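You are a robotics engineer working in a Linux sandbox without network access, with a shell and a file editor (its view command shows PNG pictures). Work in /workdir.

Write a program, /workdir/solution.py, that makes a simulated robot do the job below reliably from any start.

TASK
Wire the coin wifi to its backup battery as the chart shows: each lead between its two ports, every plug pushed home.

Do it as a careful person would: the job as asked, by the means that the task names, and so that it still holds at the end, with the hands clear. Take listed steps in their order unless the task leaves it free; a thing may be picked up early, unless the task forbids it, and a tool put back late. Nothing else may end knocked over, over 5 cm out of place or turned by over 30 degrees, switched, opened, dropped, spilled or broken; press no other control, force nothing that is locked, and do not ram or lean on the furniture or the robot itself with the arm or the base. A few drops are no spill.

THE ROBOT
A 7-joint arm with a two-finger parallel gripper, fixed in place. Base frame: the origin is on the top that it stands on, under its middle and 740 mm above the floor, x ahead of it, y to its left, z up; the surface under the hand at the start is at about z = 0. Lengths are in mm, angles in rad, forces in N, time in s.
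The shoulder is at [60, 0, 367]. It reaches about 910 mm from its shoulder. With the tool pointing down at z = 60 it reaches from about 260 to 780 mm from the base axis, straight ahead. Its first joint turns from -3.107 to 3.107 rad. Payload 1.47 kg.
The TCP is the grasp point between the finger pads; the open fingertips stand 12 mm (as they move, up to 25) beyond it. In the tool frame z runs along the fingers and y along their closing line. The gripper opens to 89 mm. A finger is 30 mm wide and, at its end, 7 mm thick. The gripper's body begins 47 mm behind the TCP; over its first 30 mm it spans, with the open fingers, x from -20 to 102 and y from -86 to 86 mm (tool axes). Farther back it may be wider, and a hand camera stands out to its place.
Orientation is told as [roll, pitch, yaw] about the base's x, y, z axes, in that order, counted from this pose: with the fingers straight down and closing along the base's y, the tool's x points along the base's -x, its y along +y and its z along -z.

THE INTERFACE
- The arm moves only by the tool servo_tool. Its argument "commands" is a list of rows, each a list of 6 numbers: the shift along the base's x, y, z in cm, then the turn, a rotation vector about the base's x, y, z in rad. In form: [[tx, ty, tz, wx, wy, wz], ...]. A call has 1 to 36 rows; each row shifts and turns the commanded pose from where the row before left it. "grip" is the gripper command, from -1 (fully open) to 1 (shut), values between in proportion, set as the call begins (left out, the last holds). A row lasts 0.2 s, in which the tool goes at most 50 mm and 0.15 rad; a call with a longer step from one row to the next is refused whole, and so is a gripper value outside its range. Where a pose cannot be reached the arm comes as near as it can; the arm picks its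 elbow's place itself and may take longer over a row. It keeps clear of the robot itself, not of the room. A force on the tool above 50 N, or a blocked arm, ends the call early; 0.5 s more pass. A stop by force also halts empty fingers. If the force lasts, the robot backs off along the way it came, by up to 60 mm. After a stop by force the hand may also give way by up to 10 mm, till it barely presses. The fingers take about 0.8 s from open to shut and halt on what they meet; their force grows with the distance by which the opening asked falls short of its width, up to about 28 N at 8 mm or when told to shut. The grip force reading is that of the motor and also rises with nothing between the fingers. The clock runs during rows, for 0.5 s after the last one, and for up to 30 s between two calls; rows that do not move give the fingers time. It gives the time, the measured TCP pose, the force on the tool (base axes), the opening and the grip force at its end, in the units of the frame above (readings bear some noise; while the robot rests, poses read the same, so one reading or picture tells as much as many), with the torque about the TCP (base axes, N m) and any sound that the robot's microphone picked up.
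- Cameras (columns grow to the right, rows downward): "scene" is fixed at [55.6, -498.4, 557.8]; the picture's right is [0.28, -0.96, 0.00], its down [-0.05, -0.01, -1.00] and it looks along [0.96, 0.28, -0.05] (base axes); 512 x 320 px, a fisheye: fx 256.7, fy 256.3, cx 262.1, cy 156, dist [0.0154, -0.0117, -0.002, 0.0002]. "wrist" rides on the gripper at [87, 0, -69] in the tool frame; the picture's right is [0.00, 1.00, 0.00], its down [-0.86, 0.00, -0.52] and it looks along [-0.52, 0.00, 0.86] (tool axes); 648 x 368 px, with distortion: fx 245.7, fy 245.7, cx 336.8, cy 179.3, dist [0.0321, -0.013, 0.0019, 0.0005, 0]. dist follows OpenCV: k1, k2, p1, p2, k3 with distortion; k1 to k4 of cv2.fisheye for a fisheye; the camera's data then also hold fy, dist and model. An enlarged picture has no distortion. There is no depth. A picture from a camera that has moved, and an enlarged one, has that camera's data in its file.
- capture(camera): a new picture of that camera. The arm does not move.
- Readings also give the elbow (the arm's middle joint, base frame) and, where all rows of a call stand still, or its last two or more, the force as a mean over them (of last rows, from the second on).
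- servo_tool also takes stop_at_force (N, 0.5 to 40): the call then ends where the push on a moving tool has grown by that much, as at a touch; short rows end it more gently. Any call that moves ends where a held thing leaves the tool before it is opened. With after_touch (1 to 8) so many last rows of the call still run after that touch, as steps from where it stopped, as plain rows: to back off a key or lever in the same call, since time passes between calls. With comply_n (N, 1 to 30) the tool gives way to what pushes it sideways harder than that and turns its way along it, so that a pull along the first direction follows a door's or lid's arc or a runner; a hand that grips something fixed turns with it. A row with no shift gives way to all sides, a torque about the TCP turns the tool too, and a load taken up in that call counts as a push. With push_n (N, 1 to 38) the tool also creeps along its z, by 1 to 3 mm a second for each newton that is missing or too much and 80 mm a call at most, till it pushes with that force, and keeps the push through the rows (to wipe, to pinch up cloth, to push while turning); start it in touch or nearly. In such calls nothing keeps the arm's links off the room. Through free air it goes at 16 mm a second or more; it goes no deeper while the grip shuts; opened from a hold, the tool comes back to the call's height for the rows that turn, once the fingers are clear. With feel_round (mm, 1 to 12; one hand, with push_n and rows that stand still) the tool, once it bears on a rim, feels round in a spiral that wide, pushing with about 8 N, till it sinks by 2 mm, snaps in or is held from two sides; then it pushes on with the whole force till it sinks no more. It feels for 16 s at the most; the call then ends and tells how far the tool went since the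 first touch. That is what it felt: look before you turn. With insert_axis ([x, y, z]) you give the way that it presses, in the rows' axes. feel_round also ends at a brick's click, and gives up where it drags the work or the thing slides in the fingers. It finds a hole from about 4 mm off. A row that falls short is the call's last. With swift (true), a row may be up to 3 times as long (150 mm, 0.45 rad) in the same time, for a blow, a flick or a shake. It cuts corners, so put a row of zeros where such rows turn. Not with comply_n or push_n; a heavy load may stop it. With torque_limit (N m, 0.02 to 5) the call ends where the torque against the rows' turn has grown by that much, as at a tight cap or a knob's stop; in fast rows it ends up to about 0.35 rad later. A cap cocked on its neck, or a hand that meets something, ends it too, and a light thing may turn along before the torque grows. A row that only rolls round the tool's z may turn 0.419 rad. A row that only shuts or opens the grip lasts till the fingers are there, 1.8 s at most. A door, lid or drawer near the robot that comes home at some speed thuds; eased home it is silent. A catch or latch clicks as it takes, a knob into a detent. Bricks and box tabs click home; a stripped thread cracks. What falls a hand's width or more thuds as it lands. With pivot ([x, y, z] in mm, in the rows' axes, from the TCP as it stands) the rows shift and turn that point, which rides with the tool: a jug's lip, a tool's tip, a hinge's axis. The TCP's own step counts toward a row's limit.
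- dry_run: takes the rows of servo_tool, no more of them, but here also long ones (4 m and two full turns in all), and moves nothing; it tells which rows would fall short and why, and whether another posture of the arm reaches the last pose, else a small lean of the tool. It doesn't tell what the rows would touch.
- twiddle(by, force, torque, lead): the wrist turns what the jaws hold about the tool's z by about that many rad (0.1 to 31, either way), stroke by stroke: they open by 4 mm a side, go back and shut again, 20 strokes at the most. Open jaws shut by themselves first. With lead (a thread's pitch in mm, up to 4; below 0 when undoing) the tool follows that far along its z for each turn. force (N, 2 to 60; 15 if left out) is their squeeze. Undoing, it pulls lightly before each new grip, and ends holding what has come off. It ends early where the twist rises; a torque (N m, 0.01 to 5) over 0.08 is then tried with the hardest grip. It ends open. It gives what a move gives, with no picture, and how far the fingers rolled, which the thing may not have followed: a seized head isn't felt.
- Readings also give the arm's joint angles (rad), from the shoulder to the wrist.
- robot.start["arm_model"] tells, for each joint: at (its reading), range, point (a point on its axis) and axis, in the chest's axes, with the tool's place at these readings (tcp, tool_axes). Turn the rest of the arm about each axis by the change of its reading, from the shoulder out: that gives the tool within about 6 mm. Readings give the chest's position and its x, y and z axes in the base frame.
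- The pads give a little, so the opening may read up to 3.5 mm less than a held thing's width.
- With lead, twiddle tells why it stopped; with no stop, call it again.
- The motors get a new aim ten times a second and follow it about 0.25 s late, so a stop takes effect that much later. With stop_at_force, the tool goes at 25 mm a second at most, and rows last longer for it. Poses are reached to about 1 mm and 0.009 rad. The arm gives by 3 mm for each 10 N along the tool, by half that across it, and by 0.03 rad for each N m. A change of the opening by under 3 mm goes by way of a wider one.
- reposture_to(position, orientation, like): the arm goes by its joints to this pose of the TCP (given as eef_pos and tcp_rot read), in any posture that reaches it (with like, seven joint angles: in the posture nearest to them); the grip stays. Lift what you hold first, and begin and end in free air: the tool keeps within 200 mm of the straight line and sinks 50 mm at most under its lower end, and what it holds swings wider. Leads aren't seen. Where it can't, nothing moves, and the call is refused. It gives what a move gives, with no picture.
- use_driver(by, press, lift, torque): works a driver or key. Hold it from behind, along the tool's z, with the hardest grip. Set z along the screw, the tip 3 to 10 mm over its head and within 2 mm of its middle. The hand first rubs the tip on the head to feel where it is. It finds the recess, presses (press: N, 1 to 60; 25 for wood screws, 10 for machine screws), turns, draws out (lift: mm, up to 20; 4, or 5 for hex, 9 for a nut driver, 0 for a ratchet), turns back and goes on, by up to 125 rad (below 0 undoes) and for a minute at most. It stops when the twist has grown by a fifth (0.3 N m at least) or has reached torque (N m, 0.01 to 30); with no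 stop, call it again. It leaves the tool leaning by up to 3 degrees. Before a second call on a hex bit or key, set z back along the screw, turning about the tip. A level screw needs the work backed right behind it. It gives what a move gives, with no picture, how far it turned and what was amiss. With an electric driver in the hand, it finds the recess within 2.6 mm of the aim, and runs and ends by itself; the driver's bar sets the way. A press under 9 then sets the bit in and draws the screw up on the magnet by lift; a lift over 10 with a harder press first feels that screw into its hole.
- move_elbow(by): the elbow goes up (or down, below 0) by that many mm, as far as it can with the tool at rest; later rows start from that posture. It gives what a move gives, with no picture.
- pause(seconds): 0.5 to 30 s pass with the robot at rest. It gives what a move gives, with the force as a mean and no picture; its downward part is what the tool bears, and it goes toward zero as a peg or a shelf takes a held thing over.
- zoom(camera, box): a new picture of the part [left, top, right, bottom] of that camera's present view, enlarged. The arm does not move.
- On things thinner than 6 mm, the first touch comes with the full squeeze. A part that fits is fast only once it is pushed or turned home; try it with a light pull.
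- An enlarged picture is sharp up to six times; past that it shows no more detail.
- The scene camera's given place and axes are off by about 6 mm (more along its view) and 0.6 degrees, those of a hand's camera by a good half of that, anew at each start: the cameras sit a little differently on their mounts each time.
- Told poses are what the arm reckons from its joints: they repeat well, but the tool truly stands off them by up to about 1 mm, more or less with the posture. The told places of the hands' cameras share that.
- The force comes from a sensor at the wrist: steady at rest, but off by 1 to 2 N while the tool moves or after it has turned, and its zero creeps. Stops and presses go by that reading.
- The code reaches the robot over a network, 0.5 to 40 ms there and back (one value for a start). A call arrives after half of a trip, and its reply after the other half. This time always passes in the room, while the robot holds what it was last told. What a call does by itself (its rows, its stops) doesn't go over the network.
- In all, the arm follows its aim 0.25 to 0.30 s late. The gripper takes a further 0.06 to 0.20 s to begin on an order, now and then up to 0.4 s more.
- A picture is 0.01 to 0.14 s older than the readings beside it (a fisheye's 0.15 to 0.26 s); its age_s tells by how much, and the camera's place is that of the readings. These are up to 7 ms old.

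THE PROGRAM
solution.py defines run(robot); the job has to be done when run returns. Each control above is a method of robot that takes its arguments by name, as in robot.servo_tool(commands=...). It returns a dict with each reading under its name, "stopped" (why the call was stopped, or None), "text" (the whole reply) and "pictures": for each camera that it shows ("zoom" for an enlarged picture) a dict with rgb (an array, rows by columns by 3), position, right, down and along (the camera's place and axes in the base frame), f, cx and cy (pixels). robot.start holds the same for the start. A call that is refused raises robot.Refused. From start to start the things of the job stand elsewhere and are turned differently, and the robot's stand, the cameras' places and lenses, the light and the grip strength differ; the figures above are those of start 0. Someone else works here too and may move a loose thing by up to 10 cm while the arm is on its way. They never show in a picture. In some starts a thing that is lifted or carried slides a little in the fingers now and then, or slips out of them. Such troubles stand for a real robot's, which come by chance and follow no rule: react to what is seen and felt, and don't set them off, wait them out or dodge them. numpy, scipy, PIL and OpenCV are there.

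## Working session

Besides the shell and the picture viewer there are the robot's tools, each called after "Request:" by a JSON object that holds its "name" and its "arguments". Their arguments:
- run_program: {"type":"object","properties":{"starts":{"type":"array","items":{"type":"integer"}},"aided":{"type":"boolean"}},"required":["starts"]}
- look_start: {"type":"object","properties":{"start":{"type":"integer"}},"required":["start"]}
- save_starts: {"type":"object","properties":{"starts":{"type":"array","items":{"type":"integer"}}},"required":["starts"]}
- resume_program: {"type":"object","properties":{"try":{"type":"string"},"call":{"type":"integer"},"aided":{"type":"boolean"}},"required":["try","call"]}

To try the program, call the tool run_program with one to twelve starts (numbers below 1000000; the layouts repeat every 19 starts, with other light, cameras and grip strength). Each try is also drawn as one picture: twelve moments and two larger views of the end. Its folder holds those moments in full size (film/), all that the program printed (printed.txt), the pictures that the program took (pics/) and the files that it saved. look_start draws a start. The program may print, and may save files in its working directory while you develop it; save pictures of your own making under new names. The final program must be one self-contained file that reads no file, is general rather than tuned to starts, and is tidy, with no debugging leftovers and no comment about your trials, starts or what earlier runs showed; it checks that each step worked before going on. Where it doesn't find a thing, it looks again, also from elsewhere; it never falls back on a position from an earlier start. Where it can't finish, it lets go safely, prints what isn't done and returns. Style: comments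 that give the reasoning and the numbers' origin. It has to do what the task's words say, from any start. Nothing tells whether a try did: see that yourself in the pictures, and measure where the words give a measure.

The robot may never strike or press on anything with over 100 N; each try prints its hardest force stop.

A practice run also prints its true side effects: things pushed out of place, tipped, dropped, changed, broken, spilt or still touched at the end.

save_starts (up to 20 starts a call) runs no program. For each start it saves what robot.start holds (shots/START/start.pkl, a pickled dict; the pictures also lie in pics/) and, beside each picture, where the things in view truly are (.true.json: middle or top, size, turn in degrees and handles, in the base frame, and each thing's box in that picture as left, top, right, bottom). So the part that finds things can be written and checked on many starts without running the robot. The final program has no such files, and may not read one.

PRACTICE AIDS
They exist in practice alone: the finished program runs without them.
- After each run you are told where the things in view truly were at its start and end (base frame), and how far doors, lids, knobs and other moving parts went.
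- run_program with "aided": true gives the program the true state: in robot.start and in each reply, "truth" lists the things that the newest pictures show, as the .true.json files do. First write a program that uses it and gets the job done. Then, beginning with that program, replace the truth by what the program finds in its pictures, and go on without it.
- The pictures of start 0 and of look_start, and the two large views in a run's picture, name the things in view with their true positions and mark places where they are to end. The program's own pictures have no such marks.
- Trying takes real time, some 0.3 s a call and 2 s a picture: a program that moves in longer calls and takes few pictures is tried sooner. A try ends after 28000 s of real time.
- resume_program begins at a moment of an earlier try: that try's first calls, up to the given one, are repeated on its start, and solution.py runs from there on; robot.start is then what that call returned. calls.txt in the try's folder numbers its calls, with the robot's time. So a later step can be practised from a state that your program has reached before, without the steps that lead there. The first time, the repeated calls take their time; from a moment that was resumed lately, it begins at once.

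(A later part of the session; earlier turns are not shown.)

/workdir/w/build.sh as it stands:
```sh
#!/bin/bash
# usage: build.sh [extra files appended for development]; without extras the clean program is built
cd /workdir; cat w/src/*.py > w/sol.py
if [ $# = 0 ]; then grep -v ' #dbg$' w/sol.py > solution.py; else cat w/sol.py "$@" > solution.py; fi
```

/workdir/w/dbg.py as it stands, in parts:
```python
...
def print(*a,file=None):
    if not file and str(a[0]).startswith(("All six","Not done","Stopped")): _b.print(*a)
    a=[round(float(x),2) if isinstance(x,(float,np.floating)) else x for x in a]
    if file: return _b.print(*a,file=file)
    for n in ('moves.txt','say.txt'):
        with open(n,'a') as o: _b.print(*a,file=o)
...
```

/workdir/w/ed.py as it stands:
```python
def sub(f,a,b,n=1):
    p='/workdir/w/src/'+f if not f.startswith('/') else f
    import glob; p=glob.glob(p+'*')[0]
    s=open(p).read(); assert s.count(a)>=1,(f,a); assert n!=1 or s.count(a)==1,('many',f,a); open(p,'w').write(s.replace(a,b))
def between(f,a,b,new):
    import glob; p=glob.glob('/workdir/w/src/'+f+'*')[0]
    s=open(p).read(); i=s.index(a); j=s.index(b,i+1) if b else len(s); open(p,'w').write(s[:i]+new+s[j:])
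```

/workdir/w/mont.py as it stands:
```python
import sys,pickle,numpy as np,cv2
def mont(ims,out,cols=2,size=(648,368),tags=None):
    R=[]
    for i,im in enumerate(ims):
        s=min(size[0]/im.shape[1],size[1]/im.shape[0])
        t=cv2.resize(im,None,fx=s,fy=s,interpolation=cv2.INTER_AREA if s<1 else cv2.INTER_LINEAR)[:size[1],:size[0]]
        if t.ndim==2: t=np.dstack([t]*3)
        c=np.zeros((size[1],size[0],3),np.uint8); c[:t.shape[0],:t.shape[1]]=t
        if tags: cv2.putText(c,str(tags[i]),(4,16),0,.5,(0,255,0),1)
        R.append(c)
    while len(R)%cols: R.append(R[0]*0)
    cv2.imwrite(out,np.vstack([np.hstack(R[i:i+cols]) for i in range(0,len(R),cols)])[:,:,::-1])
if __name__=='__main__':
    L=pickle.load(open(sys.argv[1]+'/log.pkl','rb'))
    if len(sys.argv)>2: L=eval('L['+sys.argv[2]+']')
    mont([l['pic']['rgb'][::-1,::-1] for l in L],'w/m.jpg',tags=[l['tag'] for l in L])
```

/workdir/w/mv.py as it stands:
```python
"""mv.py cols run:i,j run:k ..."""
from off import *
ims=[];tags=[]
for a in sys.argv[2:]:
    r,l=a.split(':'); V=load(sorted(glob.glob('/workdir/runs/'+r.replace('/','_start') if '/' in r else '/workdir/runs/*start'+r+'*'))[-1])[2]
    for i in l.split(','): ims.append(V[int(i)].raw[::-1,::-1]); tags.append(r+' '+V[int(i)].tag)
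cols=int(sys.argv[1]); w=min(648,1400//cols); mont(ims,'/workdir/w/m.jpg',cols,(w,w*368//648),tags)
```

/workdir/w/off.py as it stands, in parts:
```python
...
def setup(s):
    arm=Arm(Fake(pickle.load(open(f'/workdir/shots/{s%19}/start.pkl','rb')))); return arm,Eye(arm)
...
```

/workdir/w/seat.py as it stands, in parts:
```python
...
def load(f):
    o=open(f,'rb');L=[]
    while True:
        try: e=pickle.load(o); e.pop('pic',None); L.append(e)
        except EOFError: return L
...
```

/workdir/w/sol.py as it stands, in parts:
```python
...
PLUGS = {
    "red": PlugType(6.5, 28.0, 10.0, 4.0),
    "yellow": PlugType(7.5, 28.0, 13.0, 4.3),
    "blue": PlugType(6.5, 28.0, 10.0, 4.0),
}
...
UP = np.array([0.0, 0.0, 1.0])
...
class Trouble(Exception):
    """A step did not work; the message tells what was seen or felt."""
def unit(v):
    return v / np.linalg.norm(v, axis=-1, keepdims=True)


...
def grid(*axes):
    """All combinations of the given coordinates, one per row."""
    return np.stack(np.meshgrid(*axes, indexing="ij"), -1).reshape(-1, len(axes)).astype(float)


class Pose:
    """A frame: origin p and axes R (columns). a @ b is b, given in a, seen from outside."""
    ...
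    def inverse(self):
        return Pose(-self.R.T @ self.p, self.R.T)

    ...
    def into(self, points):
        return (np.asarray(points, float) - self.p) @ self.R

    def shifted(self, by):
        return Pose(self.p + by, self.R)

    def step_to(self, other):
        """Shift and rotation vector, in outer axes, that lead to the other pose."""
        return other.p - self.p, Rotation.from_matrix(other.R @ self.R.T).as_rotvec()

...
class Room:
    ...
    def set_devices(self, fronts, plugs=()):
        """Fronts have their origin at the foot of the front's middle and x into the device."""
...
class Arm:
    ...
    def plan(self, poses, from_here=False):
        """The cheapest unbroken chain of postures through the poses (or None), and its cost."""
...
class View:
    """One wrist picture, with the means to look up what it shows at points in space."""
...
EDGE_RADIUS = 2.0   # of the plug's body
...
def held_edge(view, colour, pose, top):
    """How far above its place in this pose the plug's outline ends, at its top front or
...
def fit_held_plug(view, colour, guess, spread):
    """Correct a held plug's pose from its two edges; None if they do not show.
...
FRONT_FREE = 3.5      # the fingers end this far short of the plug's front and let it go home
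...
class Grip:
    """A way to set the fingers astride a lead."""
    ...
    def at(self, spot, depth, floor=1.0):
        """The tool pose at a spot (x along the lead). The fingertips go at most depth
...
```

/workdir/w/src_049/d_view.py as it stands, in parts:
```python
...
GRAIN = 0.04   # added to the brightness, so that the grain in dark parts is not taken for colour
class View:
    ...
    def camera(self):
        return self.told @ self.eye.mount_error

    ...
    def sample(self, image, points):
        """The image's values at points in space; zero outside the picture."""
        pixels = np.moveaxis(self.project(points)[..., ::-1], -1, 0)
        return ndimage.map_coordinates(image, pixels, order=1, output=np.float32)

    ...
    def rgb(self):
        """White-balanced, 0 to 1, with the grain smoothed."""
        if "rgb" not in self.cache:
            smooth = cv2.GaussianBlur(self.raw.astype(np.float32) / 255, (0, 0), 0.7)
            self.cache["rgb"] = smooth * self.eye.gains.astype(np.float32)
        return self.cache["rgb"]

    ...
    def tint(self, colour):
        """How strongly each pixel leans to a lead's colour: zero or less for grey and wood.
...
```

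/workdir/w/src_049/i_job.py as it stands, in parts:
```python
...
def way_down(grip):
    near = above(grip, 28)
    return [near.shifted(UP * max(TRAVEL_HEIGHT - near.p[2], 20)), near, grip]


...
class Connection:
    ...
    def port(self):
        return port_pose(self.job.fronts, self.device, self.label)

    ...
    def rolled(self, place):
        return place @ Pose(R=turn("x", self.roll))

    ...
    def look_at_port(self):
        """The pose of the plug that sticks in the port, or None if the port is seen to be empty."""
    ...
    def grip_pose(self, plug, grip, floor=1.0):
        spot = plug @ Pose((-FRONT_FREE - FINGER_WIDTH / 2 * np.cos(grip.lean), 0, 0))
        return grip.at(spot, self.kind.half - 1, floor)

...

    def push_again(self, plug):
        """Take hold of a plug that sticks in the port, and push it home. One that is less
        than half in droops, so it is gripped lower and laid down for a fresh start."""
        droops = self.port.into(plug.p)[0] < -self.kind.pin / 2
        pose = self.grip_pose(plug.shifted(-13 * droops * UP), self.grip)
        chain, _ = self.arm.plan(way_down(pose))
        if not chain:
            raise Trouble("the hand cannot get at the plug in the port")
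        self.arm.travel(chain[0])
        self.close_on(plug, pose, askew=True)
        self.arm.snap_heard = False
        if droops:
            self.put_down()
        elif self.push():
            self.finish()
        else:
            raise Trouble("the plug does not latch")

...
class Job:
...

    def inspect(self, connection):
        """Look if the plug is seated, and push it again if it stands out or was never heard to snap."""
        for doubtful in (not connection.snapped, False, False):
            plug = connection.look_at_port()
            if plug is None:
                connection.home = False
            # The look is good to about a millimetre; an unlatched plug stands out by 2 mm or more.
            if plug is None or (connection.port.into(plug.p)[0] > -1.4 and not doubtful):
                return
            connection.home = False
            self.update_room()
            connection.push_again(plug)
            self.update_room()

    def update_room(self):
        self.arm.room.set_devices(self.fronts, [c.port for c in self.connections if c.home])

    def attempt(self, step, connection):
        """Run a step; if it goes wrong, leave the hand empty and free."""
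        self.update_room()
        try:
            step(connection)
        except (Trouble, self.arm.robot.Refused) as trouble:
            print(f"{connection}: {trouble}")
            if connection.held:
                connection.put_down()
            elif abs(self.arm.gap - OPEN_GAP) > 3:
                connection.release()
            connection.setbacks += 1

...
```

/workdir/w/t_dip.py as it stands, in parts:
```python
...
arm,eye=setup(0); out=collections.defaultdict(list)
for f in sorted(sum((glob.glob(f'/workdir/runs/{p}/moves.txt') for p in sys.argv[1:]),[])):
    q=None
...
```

View /workdir/w/m.jpg

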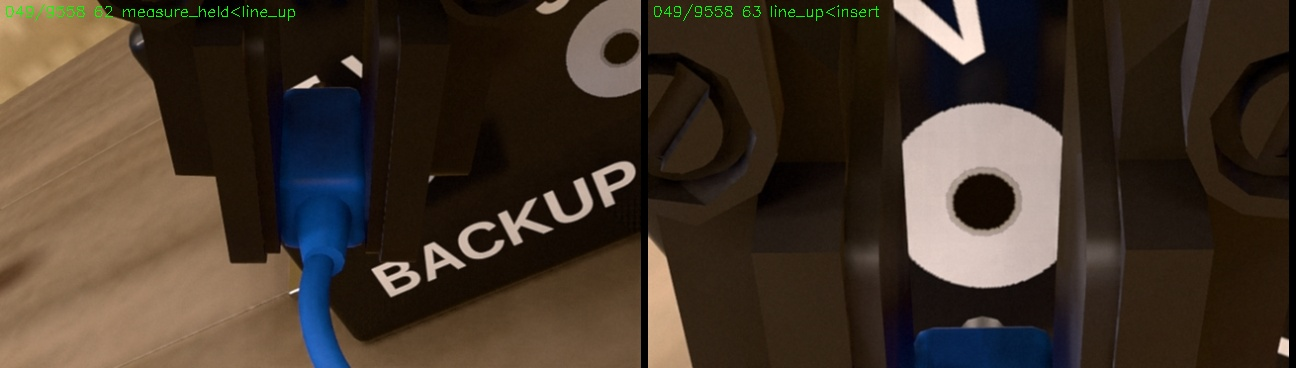

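```bash
cd /workdir/w; cat > heldstat.py <<'E'
import pickle,glob,sys,re
import numpy as np
def L(f):
    o=open(f,'rb');R=[]
    while True:
        try: e=pickle.load(o); e.pop('pic',None); R.append(e)
        except EOFError: return R
for run in sorted(sum((glob.glob(f'/workdir/runs/{r}_*') for r in sys.argv[1:]),[])):
    try: lines=open(run+'/moves.txt').read().split('\n')
    except: continue
    V=None
    for n,l in enumerate(lines):
        if l.startswith('VIEW'): vi=int(l.split()[1])
        if l.startswith('=='): who=l
        if l.startswith('held'):
            p=float(l.split()[-1])
            if abs(p)>3:
                V=V or L(run+'/views.pkl'); c=who.split()[1]
                def tr(i):
                    T=[t for t in V[i]['truth'] or [] if t['name']==c+' plug']
                    if not T: return None
                    t=min(T,key=lambda t:np.linalg.norm(np.array(t['centre'])-V[i]['tool'][0]))
                    return t['tilt'],np.round((np.array(t['centre'])-V[i]['tool'][0])@V[i]['tool'][1],1)
                nxt=[x for x in lines[n:n+40] if x.startswith(('push','felt'))][:2]
                print(run[-13:],who[3:28],vi,l,tr(vi),tr(vi+1),[x[:24]+('snap' if 'snap' in x else '') for x in nxt])
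E
python3 heldstat.py 03 04 03? 04? 2>&1 | sort -u| cut -c1-260; sed -n '/^def held_edge/,/^def fit_held/p' src/g_plug.py
```

```text
034_start4035 red lead to battery 12 V  19 held [-1.07  0.   -0.04] -5.44 (94, array([ 0.4,  1. , 26.3])) (88, array([ 0. ,  0.5, 26.5])) ['push [-0.88 -0.59 -0.62]', 'push [ 0.87 -0.45 -0.47]snap']
035_start7605 blue lead to battery 5 V  51 held [-0.26 -0.    1.51] -4.76 (96, array([-4.3, -0.2, 27.2])) (91, array([-4.1,  0.2, 26.8])) ['push [-5.7  -0.12  0.61]', 'push [-1.53 -0.04  0.54]snap']
035_start7605 yellow lead to coin box D 45 held [-0.37  0.    1.2 ] -4.63 (96, array([-2.9, -0.2, 30.8])) (91, array([-2.5, -0.6, 30.2])) ['push [-5.29  0.14  0.34]', 'push [-0.81 -0.28  0.04]snap']
035_start7607 blue lead to coin box POW 78 held [-0.61  0.    1.29] -6.34 (88, array([-0.7,  0.4, 25.9])) (82, array([-1.5,  0. , 26.6])) ['push [-5.47 -0.21  1.65]', 'push [-4.5  -0.4   1.43]']
035_start7607 red lead to router POWER  29 held [ 1.13  0.   -2.78] 16.62 (88, array([-4. , -0.1, 31.4])) (105, array([-4.4, -0.2, 31.3])) ['push [-10.69  -0.64  -0.', 'felt [-9.43 -1.93 -0.37]']
035_start7607 red lead to router POWER  31 held [-1.69 -0.   11.05] -24.96 (118, array([-5.7,  0. , 28.5])) (93, array([-5.6,  0.5, 28.9])) ['push [-5.13 -0.13  0.84]', 'push [-1.28 -0.22  1.09]snap']
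035_start7608 yellow lead to router LAN 40 held [-0.34  0.    0.84] -3.78 (96, array([-3.9, -0.2, 28.1])) (92, array([-4.7,  0.5, 28.2])) ['push [-5.95 -0.89 -0.01]', 'push [-1.5  -0.6   0.33]snap']
036_start7600 blue lead to battery 5 V  41 held [-0.84  0.    0.65] -4.6 (97, array([-4.9, -0.1, 28.2])) (92, array([-5.2, -0.1, 28. ])) ['push [-3.8   0.63  0.07]', 'push [-1.36  0.54  0.22]snap']
036_start7607 yellow lead to router LAN 42 held [ 0.29 -0.   -0.63] 3.25 (89, array([-2.8,  0.6, 31.2])) (92, array([-2.5,  0.2, 30.5])) ['push [-4.83 -0.21  0.16]', 'push [-0.41 -0.41  0.45]snap']
036_start7620 red lead to battery 12 V  22 held [-0.14 -0.    1.16] -3.72 (93, array([-3.5, -0.1, 27.9])) (90, array([-3.6,  0.6, 27.3])) ['push [-0.28  0.04  0.94]snap', 'push [-0.33  0.07  0.89]snap']
038_start9506 blue lead to battery 5 V  59 held [-0.47 -0.    2.41] -7.41 (90, array([-4.1, -0.3, 24.4])) (83, array([-3.5, -0.5, 24.6])) ['push [-8.35  0.24 -0.69]', 'felt [-4.11 -0.08  3.29]']
038_start9506 yellow lead to router LAN 32 held [-1.03 -0.    0.79] -7.22 (101, array([-6. ,  0.3, 30.3])) (96, array([-6.1,  0.7, 29.8])) ['push [-7.15  0.08 -0.22]', 'push [-4.8  -0.02  0.03]']
038_start9507 blue lead to battery 5 V  80 held [-0.53  0.    2.  ] -7.47 (99, array([-2.1, -0. , 28.7])) (91, array([-1.7,  0.2, 28.2])) ['push [-5.67 -0.18  0.39]', 'push [-1.12 -0.21  0.54]snap']
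038_start9508 blue lead to battery 5 V  60 held [-0.9   0.    0.36] -4.25 (95, array([-3.9,  0.1, 25.5])) (91, array([-3. ,  0.3, 25.2])) ['push [-4.5   0.85 -0.25]', 'push [-0.3   0.9  -0.15]snap']
038_start9513 yellow lead to coin box D 43 held [ 2.34 -0.    3.53] 3.66 (91, array([-12.9,  -1. ,  35.8])) (95, array([-12.3,  -0.5,  36.8])) ['push [6.33 1.83 1.54]  [', 'push [6.17 1.37 1.61]  [']
038_start9517 red lead to battery 12 V  20 held [-0.57 -0.    0.45] -4.15 (93, array([-1.7, -0.4, 27.7])) (89, array([-2.3, -0.4, 27.5])) ['push [-1.55  0.62  0.13]', 'push [0.78 0.83 0.15] snsnap']
038_start9526 yellow lead to router LAN 35 held [ 0.59  0.   -0.49] 4.88 (85, array([-2.8,  0.3, 29.5])) (90, array([-2.6,  0.5, 28.9])) ['push [-2.74  0.1  -0.33]', 'push [ 1.51  0.23 -0.39]snap']
045_start9545 blue lead to battery 5 V  67 held [-0.93  0.    1.69] -8.91 (99, array([-2.6, -1. , 27.5])) (91, array([-2.9, -1.7, 27.6])) ['push [-5.27  0.92 -1.11]', 'push [-1.44  1.12 -0.99]snap']
046_start9512 yellow lead to router LAN 29 held [-0.79  0.    1.05] -6.66 (99, array([-4.8,  0.8, 28.2])) (93, array([-4.8, -0.4, 28. ])) ['push [-6.27  0.54 -0.09]', 'push [-1.16  0.33  0.09]snap']
046_start9532 yellow lead to coin box D 115 held [-0.49  0.    0.16] -3.15 (93, array([-4.3,  0.4, 27.4])) (90, array([-4.9, -0.1, 27.3])) ['push [-3.38  0.54  0.04]', 'push [0.96 0.49 0.08] snsnap']
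046_start9546 red lead to battery 12 V  23 held [-0.24 -0.    0.79] -3.23 (92, array([-3.8,  0.1, 28.5])) (89, array([-4.5, -0.1, 27.9])) ['push [-4.35  0.05  0.54]', 'push [-0.3  -0.19  0.29]snap']
049_start9532 blue lead to battery 5 V  53 held [-0.62  0.    0.26] -3.01 (92, array([-5.4,  0. , 25.5])) (89, array([-4.8,  0.1, 24.8])) ['push [-3.38  0.79  0.21]', 'push [-0.72  0.85 -0.05]snap']
049_start9532 red lead to battery 12 V  20 held [-0.36  0.    0.42] -3.13 (92, array([-3.2,  0.6, 27.9])) (90, array([-2.8, -0.2, 27.3])) ['push [-2.12  0.77 -0.76]', 'push [-0.35  0.83 -1.24]snap']
049_start9532 yellow lead to router LAN 41 held [-0.43 -0.    1.01] -4.59 (97, array([-4.9,  0.5, 30.1])) (92, array([-5.2, -0.4, 29.7])) ['push [-4.95  0.39  0.08]', 'push [-0.84  0.26  0.35]snap']
049_start9551 red lead to battery 12 V  20 held [-0.13 -0.    1.49] -4.29 (91, array([-3. , -1.3, 27.4])) (87, array([-2.6, -0.9, 27.6])) ['push [-1.97  0.27  0.55]snap', 'push [-0.87  0.12  0.25]snap']
049_start9552 blue lead to coin box POW 75 held [-0.49  0.   -3.74] 7.32 (92, array([-1.2, -0.1, 27. ])) (99, array([-0.3, -0.1, 27.4])) ['push [-2.57 -1.   -4.15]', 'push [-2.35 -1.17 -4.33]']
049_start9558 blue lead to battery 5 V  62 held [-1.    0.    2.05] -8.08 (90, array([-3.6, -0.1, 25.3])) (83, array([-4. ,  0.4, 24.8])) ['push [-8.06 -1.65  2.55]', 'felt [-5.12 -3.19  3.4 ]']
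049_start9570 yellow lead to coin box D 47 held [-0.33  0.    1.79] -5.72 (97, array([-3.3,  0.2, 31.8])) (91, array([-2.9,  0.2, 31.5])) ['push [-5.26 -0.59  0.28]', 'push [-0.72 -0.52  0.51]snap']
def held_edge(view, colour, pose, top):
    """How far above its place in this pose the plug's outline ends, at its top front or
    its bottom rear edge (measured along the plug's z); None if no edge shows.

    The pads mirror the plug's colour and glare bleaches its top, so fit_plug is of no use
    between the fingers. Here a faint tint is enough, but it has to span their gap.
    """
    kind, outward = PLUGS[colour], 1 if top else -1
    x = -EDGE_RADIUS if top else EDGE_RADIUS - kind.length
    ray = unit(pose.into(view.camera.p) - (x, 0, outward * kind.half))
    edge = outward * (kind.half - EDGE_RADIUS + EDGE_RADIUS / abs(ray[0]))   # where the ray grazes
    ys, zs = np.linspace(1 - kind.half, kind.half - 1, 48), outward * np.arange(-12, 12, 0.1)
    tint = view.tint(colour)
    # The glossy top mirrors what stands ahead: red turns brown and blue purple there.
    # Both mixes vanish for grey, and the second one for the orange coin box too.
    if top and colour == "red":
        tint = view.rgb @ np.float32([1, -1, 0]) / (view.rgb.max(-1) + 0.15)
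    elif top and colour == "blue":
        tint = np.maximum(tint, view.rgb @ np.float32([0.45, -1, 0.55]) / (view.rgb.max(-1) + GRAIN))
    tint = view.sample(tint, pose.out(grid([x], ys, edge + zs))).reshape(len(ys), -1)
    # Below the plug, its wire covers the middle, and another wire may hide one corner.
    profiles = [np.median(tint, axis=0)] if top else np.percentile(np.split(tint, 2), 22, axis=1)
    found = []
    for profile in profiles:
        # At the outline the tint falls by 0.25 or more within a millimetre, and stays low.
        fall = -10 * ndimage.gaussian_filter1d(np.clip(profile, 0, 0.4), 3, order=1)
        fall[:-10] *= ramp(profile[10:], 0.28, 0.13)
        best = fall[10:-10].argmax() + 10
        if fall[best] > 0.1:
            near = best + np.arange(-5, 4)
            found.append(zs[near[ndimage.gaussian_filter1d(profile, 2, order=1)[near].argmin()]])
    return min(found, key=abs, default=None)


def fit_held_plug(view, colour, guess, spread):
```

```bash
cd /workdir/w; cat held.py | head -50; python3 mv.py 3 049/9558:62 038/9506:59 049/9552:75 049/9558:63 038/9506:60 049/9552:76
```

```text
from off import *
import os,re
def held_views(pat):
    out=[]
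    for d in sorted(glob.glob('/workdir/runs/'+pat)):
        c=d+'/held.pkl'
        if not os.path.exists(c):
            arm,eye,V,fr=load(d); col=None; L=[]; first=True
            for l in open(d+'/moves.txt'):
                if l.startswith('=='): col=l.split()[1]; dev=l.split()[4]; first=True
                m=re.match(r'VIEW (\d+) measure_held',l)
                if m: L.append((V[int(m[1])].e,col,dev,first)); first=False
            pickle.dump(L,open(c,'wb'))
        arm,eye=setup(int(d.split('start')[-1].split('_')[0]))
        for e,col,dev,first in pickle.load(open(c,'rb')):
            eye.mount_error=Pose(*e['err']); eye.gains=e['gains']
            v=View(eye,e['pic'],Pose(*e['tool']),e['gap']); v.name=d.split('/')[-1].replace('_start',':')+':'+e['tag'].split()[0]
            k=PLUGS[col]; plug=Pose((400,0,k.half)); g=Grip(LEAN).at(plug@Pose((-17,0,0)),k.half-1)
            out.append((v,col,dev,first,v.tool@Pose(*e['held']) if 'held' in e else v.tool@g.inverse()@plug))
    return out
if __name__=='__main__':
    H=[h for h in held_views('01[01]*') if h[3]]; print(len(H))
    rowsim=[]
    for col in PLUGS:
      for dv in sorted({h[2] for h in H if h[1]==col}):
        ims=[]
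        for v,c,dev,first,pose in H:
            if c!=col or dev!=dv: continue
            k=PLUGS[c]; zs=np.arange(18,-26,-0.25); ys=np.arange(11,-11,-0.25)
            P=pose.out(grid([-2],ys,zs).reshape(len(ys),len(zs),3).transpose(1,0,2))
            im=np.dstack([v.sample(v.rgb[...,i],P) for i in range(3)]); ims.append((np.clip(im,0,1)**0.8*255).astype(np.uint8))
        ims=ims[:16]; ims+= [ims[0]*0]*(16-len(ims)); rowsim.append(np.hstack(ims))
    cv2.imwrite('m.jpg',np.vstack(rowsim)[...,::-1],[cv2.IMWRITE_JPEG_QUALITY,92])
```

View /workdir/w/m.jpg

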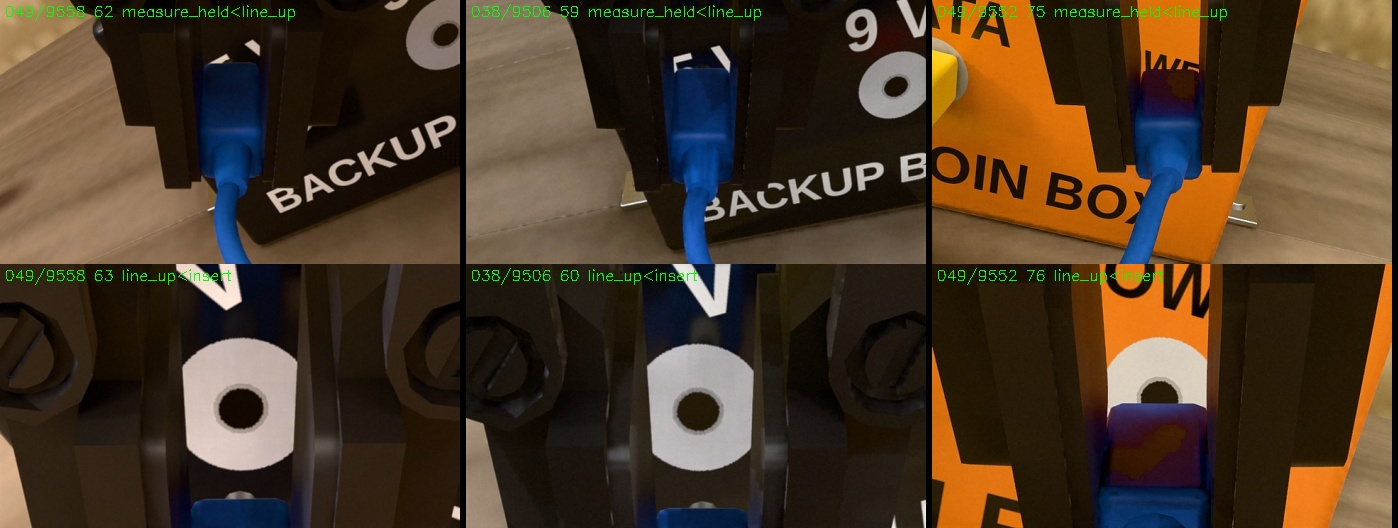

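```bash
cd /workdir/w; cat > t_edge.py <<'E'
from off import *
import sol,re
def cases(pats):
    out=[]
    for run in sorted(sum((glob.glob(f'/workdir/runs/{p}') for p in pats),[])):
        c=run+'/held2.pkl'
        try: L=pickle.load(open(c,'rb'))
        except FileNotFoundError:
            lines=open(run+'/moves.txt').read().split('\n'); want={}; app={}
            for n,l in enumerate(lines):
                m=re.match(r'approach (.*) \[\s*(\S+)\s+(\S+)\s*\]',l)
                if m: app[m[1]]=float(m[2])
                if l.startswith('=='): who=l[3:-2]; first=True
                if l.startswith('closing'): hi=('True' in l)
                m=re.match(r'VIEW (\d+) measure_held',l)
                if m:
                    if first: want[int(m[1])]=(who,app[who],hi)
                if l.startswith('held'): first=False
            L=[];o=open(run+'/views.pkl','rb');i=0
            while True:
                try: e=pickle.load(o)
                except EOFError: break
                if i in want: L.append((e,)+want[i])
                i+=1
            pickle.dump(L,open(c,'wb'))
        arm,eye=setup(int(run.split('start')[-1]))
        for e,who,lean,hi in L:
            eye.mount_error=Pose(*e['err']); eye.gains=e['gains']
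            v=View(eye,e['pic'],Pose(*e['tool']),e['gap']); v.name=run[-13:].replace('_start','/')+':'+e['tag'].split()[0]; v.e=e
            col=who.split()[0]; k=PLUGS[col]; plug=Pose((400,0,k.half)); G=Grip(np.radians(lean))
            g=G.at(plug@Pose((-FRONT_FREE-15*np.cos(G.lean),0,0)),k.half-1,4.7 if hi else 1.0)
            yield v,col,who,v.tool@g.inverse()@plug
if __name__=='__main__':
  for v,col,who,guess in cases(['046_*','049_*']):
    o=[held_edge(v,col,guess,t) for t in (True,False)]
    T=[t for t in v.e['truth'] if t['name']==col+' plug']
    t=min(T,key=lambda t:np.linalg.norm(np.array(t['centre'])-v.tool.p))
    if None in o or max(map(abs,o))>1.5: print(v.name,who,[x and round(float(x),1) for x in o],t['tilt'],guess.into(t['centre']))
E
python3 t_edge.py
```

```text
Traceback (most recent call last):
  File "/workdir/w/t_edge.py", line 7, in cases
    try: L=pickle.load(open(c,'rb'))
                       ~~~~^^^^^^^^
FileNotFoundError: [Errno 2] No such file or directory: '/workdir/runs/046_start9500/held2.pkl'

During handling of the above exception, another exception occurred:

Traceback (most recent call last):
  File "/workdir/w/t_edge.py", line 34, in <module>
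    for v,col,who,guess in cases(['046_*','049_*']):
                           ~~~~~^^^^^^^^^^^^^^^^^^^
  File "/workdir/w/t_edge.py", line 17, in cases
    if first: want[int(m[1])]=(who,app[who],hi)
                                            ^^
UnboundLocalError: cannot access local variable 'hi' where it is not associated with a value
```

```bash
cd /workdir/w; sed -i "s/want={}; app={}/want={}; app={}; hi=False/" t_edge.py; python3 t_edge.py
```

```text
046/9500:22 red lead to router POWER [-2.2, -2.3] 93 [-12.54  -1.15  -3.77]
046/9503:22 red lead to router POWER [-2.6, -2.1] 90 [-12.76   1.13  -3.54]
046/9503:47 blue lead to battery 5 V [-1.3, -1.7] 90 [-15.35   0.03   0.58]
046/9503:53 blue lead to coin box POWER [1.2, 2.1] 90 [-12.05   0.41   0.36]
046/9505:29 red lead to router POWER [-2.7, -1.9] 89 [-13.24  -0.81  -3.86]
046/9505:43 yellow lead to router LAN [-3.1, -2.6] 90 [-12.83  -0.04  -3.84]
046/9505:49 yellow lead to coin box DATA [-3.8, -3.3] 90 [-12.55  -0.24  -4.43]
046/9512:16 red lead to battery 12 V [-1.3, -1.7] 90 [-15.99   0.17  -0.06]
046/9512:29 yellow lead to router LAN [0.4, -2.0] 99 [-11.53   0.75  -0.67]
046/9515:25 red lead to router POWER [-3.7, -3.0] 89 [-15.58  -0.53  -3.44]
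046/9532:26 red lead to router POWER [-4.2, -4.0] 90 [-13.11   0.46  -3.86]
046/9532:87 blue lead to battery 5 V [-1.0, -1.9] 90 [-15.19  -0.06  -0.61]
046/9532:101 blue lead to coin box POWER [-5.0, -5.0] 91 [-13.95   0.31  -4.7 ]
046/9533:29 red lead to router POWER [-3.6, -3.5] 90 [-14.42   0.52  -3.3 ]
046/9534:25 red lead to router POWER [-2.4, -2.8] 92 [-17.5    0.83  -3.63]
046/9539:34 red lead to router POWER [-4.3, -4.2] 90 [-13.63  -0.38  -3.29]
046/9539:40 yellow lead to router LAN [-3.7, -3.6] 90 [-11.38   0.57  -3.73]
046/9544:31 yellow lead to router LAN [0.9, 1.5] 90 [-11.82  -0.7    0.66]
046/9544:53 blue lead to battery 5 V [-2.6, -2.4] 90 [-14.14   0.33  -3.34]
046/9546:29 red lead to router POWER [-4.7, -5.7] 92 [-13.32   0.23  -4.54]
049/9524:55 blue lead to battery 5 V [1.4, 1.5] 90 [-12.6   -0.15  -0.01]
049/9528:32 yellow lead to router LAN [-3.6, -3.1] 90 [-11.4    0.12  -3.97]
049/9528:48 blue lead to battery 5 V [-2.1, -3.0] 90 [-16.84  -0.23   0.08]
049/9529:61 blue lead to battery 5 V [-0.9, -1.7] 93 [-13.92   0.    -2.07]
049/9532:41 yellow lead to router LAN [2.1, 0.5] 97 [-10.71   0.48   1.36]
049/9551:60 blue lead to battery 5 V [1.7, 1.6] 90 [-13.14  -0.     0.59]
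049/9552:75 blue lead to coin box POWER [-3.9, -1.3] 92 [-15.28  -0.11  -0.12]
049/9553:38 yellow lead to coin box DATA [-1.2, -1.8] 94 [-11.76  -0.44  -2.52]
049/9558:62 blue lead to battery 5 V [0.4, 1.5] 90 [-14.59  -0.11  -0.91]
049/9558:68 blue lead to coin box POWER [1.4, 2.2] 90 [-14.58  -0.58   1.09]
049/9583:40 red lead to router POWER [0.9, 1.7] 89 [-13.39  -0.08   0.18]
```

```bash
cd /workdir/w; cat > t_edge2.py <<'E'
from t_edge import *
for v,colour,who,pose in cases(['049_start9558','038_start9506','049_start9552']):
    if v.name.split(':')[1] not in ('62','59','75') or colour!='blue': continue
    kind=PLUGS[colour]; x=-EDGE_RADIUS
    ray = unit(pose.into(v.camera.p) - (x, 0, kind.half))
    edge = (kind.half - EDGE_RADIUS + EDGE_RADIUS / abs(ray[0]))
    ys, zs = np.linspace(1 - kind.half, kind.half - 1, 48), np.arange(-9, 9, 1.)
    P=pose.out(grid([x], ys, edge + zs))
    print(v.name,GRAIN); print('z   ',' '.join(f'{z:5.0f}' for z in zs))
    for n,t in (('tint',v.tint(colour)),('mix ',v.rgb @ np.float32([0.45, -1, 0.55]) / (v.rgb.max(-1) + GRAIN)),('r   ',v.rgb[...,0]),('g   ',v.rgb[...,1]),('b   ',v.rgb[...,2])):
        print(n,' '.join(f'{z:5.2f}' for z in np.median(v.sample(t,P).reshape(48,-1),axis=0)))
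    p=fit_held_plug(v,colour,pose,(2,2,.1)); print(pose.into(p.p),np.degrees(Pose().step_to(pose.inverse() @ p)[1][1]))
E
python3 t_edge2.py; grep -n "GRAIN" src/*.py | head -3; sed -n '/def tint/,/^$/p' src/d_view.py
```

```text
038/9506:59 0.04
z       -9    -8    -7    -6    -5    -4    -3    -2    -1     0     1     2     3     4     5     6     7     8
tint  0.81  0.80  0.80  0.79  0.79  0.78  0.78  0.78  0.55  0.51  0.49  0.02 -0.00 -0.28 -0.37 -0.41 -0.42 -0.43
mix   0.15  0.15  0.15  0.16  0.15  0.15  0.15  0.15  0.14  0.20  0.19  0.02  0.07  0.03 -0.00 -0.03 -0.05 -0.04
r     0.03  0.03  0.03  0.03  0.03  0.03  0.03  0.03  0.10  0.03  0.03  0.41  0.06  0.07  0.07  0.08  0.08  0.08
g     0.13  0.13  0.13  0.13  0.12  0.13  0.11  0.12  0.15  0.04  0.04  0.40  0.04  0.05  0.05  0.05  0.06  0.05
b     0.31  0.31  0.30  0.30  0.28  0.28  0.26  0.28  0.28  0.10  0.11  0.41  0.05  0.03  0.03  0.03  0.03  0.03
[-0.68  0.    2.11] -7.503931688027446
049/9552:75 0.04
z       -9    -8    -7    -6    -5    -4    -3    -2    -1     0     1     2     3     4     5     6     7     8
tint  0.43  0.19 -0.12 -0.30 -0.44 -0.68 -0.75 -0.69 -0.59 -0.74 -0.75 -0.84 -0.89 -0.90 -0.90 -0.90 -0.90 -0.89
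mix   0.45  0.53  0.51  0.46  0.38  0.21  0.06  0.12  0.25 -0.02 -0.05 -0.06 -0.06 -0.06 -0.07 -0.06 -0.06 -0.06
r     0.11  0.13  0.14  0.16  0.16  0.17  0.18  0.18  0.18  0.36  0.35  0.78  0.79  0.79  0.79  0.79  0.80  0.80
g     0.06  0.04  0.04  0.04  0.04  0.05  0.08  0.07  0.06  0.20  0.18  0.43  0.44  0.44  0.44  0.44  0.44  0.44
b     0.23  0.18  0.13  0.10  0.07  0.03  0.02  0.03  0.05  0.06  0.04  0.06  0.05  0.04  0.04  0.05  0.04  0.05
[-0.65  0.   -4.08] 7.128953308348272
049/9558:62 0.04
z       -9    -8    -7    -6    -5    -4    -3    -2    -1     0     1     2     3     4     5     6     7     8
tint  0.76  0.75  0.73  0.72  0.72  0.72  0.73  0.72  0.71  0.70 -0.22 -0.30 -0.36 -0.45 -0.46 -0.49 -0.49 -0.50
mix   0.18  0.18  0.18  0.18  0.18  0.18  0.18  0.17  0.17  0.17  0.06  0.03  0.01 -0.01 -0.02 -0.04 -0.05 -0.05
r     0.03  0.03  0.02  0.02  0.02  0.03  0.02  0.03  0.03  0.03  0.06  0.07  0.09  0.09  0.09  0.09  0.09  0.09
g     0.09  0.09  0.08  0.07  0.08  0.08  0.08  0.08  0.08  0.08  0.04  0.04  0.06  0.06  0.06  0.06  0.06  0.06
b     0.23  0.22  0.20  0.19  0.19  0.20  0.20  0.20  0.19  0.19  0.04  0.02  0.02  0.02  0.03  0.02  0.02  0.03
[ 0.65 -0.   -0.12] 2.6963616275961684
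src/d_view.py:3:GRAIN = 0.04   # added to the brightness, so that the grain in dark parts is not taken for colour
src/d_view.py:73:        return (r - g - 1.5 * np.abs(g - b) if colour == "red" else b - r) / (most + GRAIN)
src/d_view.py:85:                sure = ramp(np.minimum(r - g, 2 * (g - b)) / (most + GRAIN), 0.24, 0.32) * ramp(most / usual, 0.6, 1.2)
    def tint(self, colour):
        """How strongly each pixel leans to a lead's colour: zero or less for grey and wood.
```

```bash
cd /workdir/w; cat > e8.py <<'E'
from ed import *
between('i_job','    def push_again(self, plug):','        chain, _ = self.arm.plan(way_down(pose))\n        if not chain:\n            raise Trouble("the hand cannot get','''    def push_again(self, plug):
        """Take hold of a plug that sticks in the port, which straightens it, and push it home. One
        that is less than half in droops, so it is gripped lower and laid down for a fresh start."""
        out = -self.port.into(plug.p)[0]
        plug, droops = self.rolled(self.port @ Pose((-out, 0, 0))), out > self.kind.pin / 2
        pose = self.grip_pose(plug.shifted(-13 * droops * UP), self.grip)
''')
sub('i_job','''        self.arm.snap_heard = False
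        if droops:''','''        self.home = self.arm.snap_heard = False
        if droops:''')
between('i_job','    def inspect(self, connection):','    def attempt(self','''    def inspect(self, connection):
        """Look if the plug is seated, and push it again if it stands out or was never heard to snap."""
        # The look is good to half a millimetre. An unlatched plug stands out by 2 mm or more; one
        # that its wire has levered out by less than that gets one more push as well.
        latched = 1.4
        for allowed in (0.8 if connection.snapped else -np.inf, latched, latched):
            plug = connection.look_at_port()
            out = -connection.port.into(plug.p)[0] if plug else np.inf
            connection.home = out < latched
            if plug is None or out < allowed:
                return
            self.update_room(without=connection)
            connection.push_again(plug)
            self.update_room()

    def update_room(self, without=None):
        self.arm.room.set_devices(self.fronts, [c.port for c in self.connections if c.home and c is not without])

''')
E
cat ed.py; python3 e8.py; diff src_049/i_job.py src/i_job.py
```

```text
def sub(f,a,b,n=1):
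    p='/workdir/w/src/'+f if not f.startswith('/') else f
    import glob; p=glob.glob(p+'*')[0]
    s=open(p).read(); assert s.count(a)>=1,(f,a); assert n!=1 or s.count(a)==1,('many',f,a); open(p,'w').write(s.replace(a,b))
def between(f,a,b,new):
    import glob; p=glob.glob('/workdir/w/src/'+f+'*')[0]
    s=open(p).read(); i=s.index(a); j=s.index(b,i+1) if b else len(s); open(p,'w').write(s[:i]+new+s[j:])
451,453c451,454
<         """Take hold of a plug that sticks in the port, and push it home. One that is less
<         than half in droops, so it is gripped lower and laid down for a fresh start."""
<         droops = self.port.into(plug.p)[0] < -self.kind.pin / 2
---
>         """Take hold of a plug that sticks in the port, which straightens it, and push it home. One
>         that is less than half in droops, so it is gripped lower and laid down for a fresh start."""
>         out = -self.port.into(plug.p)[0]
>         plug, droops = self.rolled(self.port @ Pose((-out, 0, 0))), out > self.kind.pin / 2
460c461
<         self.arm.snap_heard = False
---
>         self.home = self.arm.snap_heard = False
769c770,773
<         for doubtful in (not connection.snapped, False, False):
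---
>         # The look is good to half a millimetre. An unlatched plug stands out by 2 mm or more; one
>         # that its wire has levered out by less than that gets one more push as well.
>         latched = 1.4
>         for allowed in (0.8 if connection.snapped else -np.inf, latched, latched):
771,774c775,777
<             if plug is None:
<                 connection.home = False
<             # The look is good to about a millimetre; an unlatched plug stands out by 2 mm or more.
<             if plug is None or (connection.port.into(plug.p)[0] > -1.4 and not doubtful):
---
>             out = -connection.port.into(plug.p)[0] if plug else np.inf
>             connection.home = out < latched
>             if plug is None or out < allowed:
776,777c779
<             connection.home = False
<             self.update_room()
---
>             self.update_room(without=connection)
781,782c783,784
<     def update_room(self):
<         self.arm.room.set_devices(self.fronts, [c.port for c in self.connections if c.home])
---
>     def update_room(self, without=None):
>         self.arm.room.set_devices(self.fronts, [c.port for c in self.connections if c.home and c is not without])
```

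```bash
cd /workdir/runs; for r in 049_start9583 045_start9545 045_start9507 038_start9514 049_start9552; do echo $r; tail -16 $r/say.txt | cut -c1-120 | grep -v "^miss\|^closed"; done
```

```text
049_start9583
push [-2.45  0.01  0.12]  [ 2.4  -0.91 -0.8 ]
push [-0.37 -0.19 -0.01] snap [-0.8  0.7 -0.1]
in port blue lead to coin box POWER 1.0 [-0.83 -0.07  0.01] 0.46
in port yellow lead to coin box DATA 1.0 [0.3  0.1  0.02] 0.65
in port yellow lead to router LAN 1.0 [0.25 0.09 0.03] 0.68
in port red lead to router POWER 1.0 [0.38 0.27 0.  ] 0.65
in port red lead to battery 12 V 1.0 [-1.88  0.2   0.  ] 0.65
push [ 0.11 -0.44 -0.21]  [-0.5 -0.2  0. ]
push [ 0.28 -0.35 -0.42]  [-0.4 -0.6  0.1]
push [ 2.08 -0.45 -0.97]  [-0.7 -0.6  0.1]
in port red lead to battery 12 V 1.0 [-0.25  0.3   0.  ] 0.59
in port blue lead to battery 5 V 1.0 [-0.41 -0.05  0.02] 0.61
All six plugs are home.
045_start9545
port 0.95 [0.   0.17 0.19]
push [-4.02 -0.04 -0.22]  [-1.   0.8 -0.6]
push [ 0.12  0.03 -0.03] snap [-1.4  0.4 -0.7]
in port blue lead to coin box POWER 1.0 [-1.16 -0.47  0.04] 0.5
in port yellow lead to coin box DATA 1.0 [0.12 0.   0.01] 0.64
in port yellow lead to router LAN 1.0 [-0.09 -0.19  0.01] 0.67
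in port red lead to router POWER 1.0 [-0.27 -0.26  0.01] 0.65
in port red lead to battery 12 V 1.0 [-2.03 -0.02  0.01] 0.65
push [-0.12 -0.21  0.12]  [-0.5 -0.6  0. ]
push [-0.16 -0.3   0.07]  [-0.8 -0.5 -0.2]
push [-0.08 -0.28  0.03]  [-1.5 -1.1  0.1]
in port red lead to battery 12 V 1.0 [-0.28  0.32  0.01] 0.61
in port blue lead to battery 5 V 1.0 [0.18 0.35 0.01] 0.64
All six plugs are home.
045_start9507
port 0.96 [0.   0.18 0.09]
push [-4.11 -0.34 -0.06]  [ 0.3 -1.2 -0.4]
push [-1.02 -0.27  0.11] snap [-0.8  0.6 -0.3]
in port blue lead to coin box POWER 1.0 [-0.61 -0.62  0.05] 0.42
in port yellow lead to coin box DATA 1.0 [-0.48  0.12  0.02] 0.67
in port yellow lead to router LAN 1.0 [0.26 0.05 0.02] 0.68
in port red lead to router POWER 1.0 [0.45 0.15 0.01] 0.64
in port red lead to battery 12 V 1.0 [-1.71 -0.22  0.01] 0.66
push [ 0.2  -0.51 -0.11]  [-0.6 -0.1  0. ]
push [ 0.18 -0.49 -0.04]  [-0.9 -0.3 -0.1]
push [ 0.17 -0.53 -0.07]  [-1.4 -0.5 -0.2]
in port red lead to battery 12 V 1.0 [ 0.05 -0.27  0.01] 0.61
in port blue lead to battery 5 V 1.0 [ 0.25 -0.26  0.01] 0.63
All six plugs are home.
038_start9514
port 0.97 [ 0.   -0.29  1.  ]
push [-1.81 -0.03 -0.87]  [-1.42 -0.42 -2.9 ]
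push [ 0.98  0.04 -0.86] snap [-1.13 -0.14 -3.2 ]
in port blue lead to coin box POWER 1.0 [-1.47  0.01 -0.  ] 0.65
push [-0.17 -0.28  0.  ]  [-0.85  0.29  0.2 ]
push [-0.15 -0.28  0.04]  [-0.78  0.64 -0.2 ]
push [ 0.31 -0.42 -1.53]  [-1.56 -0.14  0.3 ]
in port blue lead to coin box POWER 1.0 [-0.2   0.01  0.  ] 0.67
in port yellow lead to coin box DATA 1.0 [-0.55  0.27  0.01] 0.66
in port yellow lead to router LAN 1.0 [-0.44  0.06  0.01] 0.68
in port red lead to router POWER 1.0 [-0.17  0.13  0.01] 0.64
in port red lead to battery 12 V 1.0 [-0.21  0.02  0.03] 0.59
in port blue lead to battery 5 V 1.0 [-0.15  0.    0.03] 0.63
All six plugs are home.
049_start9552
held [-0.49  0.   -3.74] 7.32
port 0.47 [0.   0.88 1.81]
push [-2.57 -1.   -4.15]  [-0.57  0.14 -0.4 ]
push [-2.35 -1.17 -4.33]  [-1.41  0.28 -0.7 ]
push [ 1.17 -0.95 -4.1 ] snap [-1.27  0.99 -0.5 ]
in port blue lead to coin box POWER 1.0 [-1.39  0.16 -0.04] 0.69
in port yellow lead to coin box DATA 1.0 [0.27 0.1  0.02] 0.67
in port yellow lead to router LAN 1.0 [ 0.21 -0.22  0.02] 0.64
in port red lead to router POWER 1.0 [-0.05  0.07  0.01] 0.64
in port red lead to battery 12 V 1.0 [-0.09 -0.04  0.01] 0.6
in port blue lead to battery 5 V 1.0 [-0.1   0.05  0.03] 0.66
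All six plugs are home.
```

```bash
cd /workdir/w; ./build.sh w/dbg.py; sed -i 's/(0.8 if connection.snapped/(-9 if connection.snapped/' ../solution.py; grep -n "if connection.snapped" ../solution.py
```

```text
1904:        for allowed in (-9 if connection.snapped else -np.inf, latched, latched):
```

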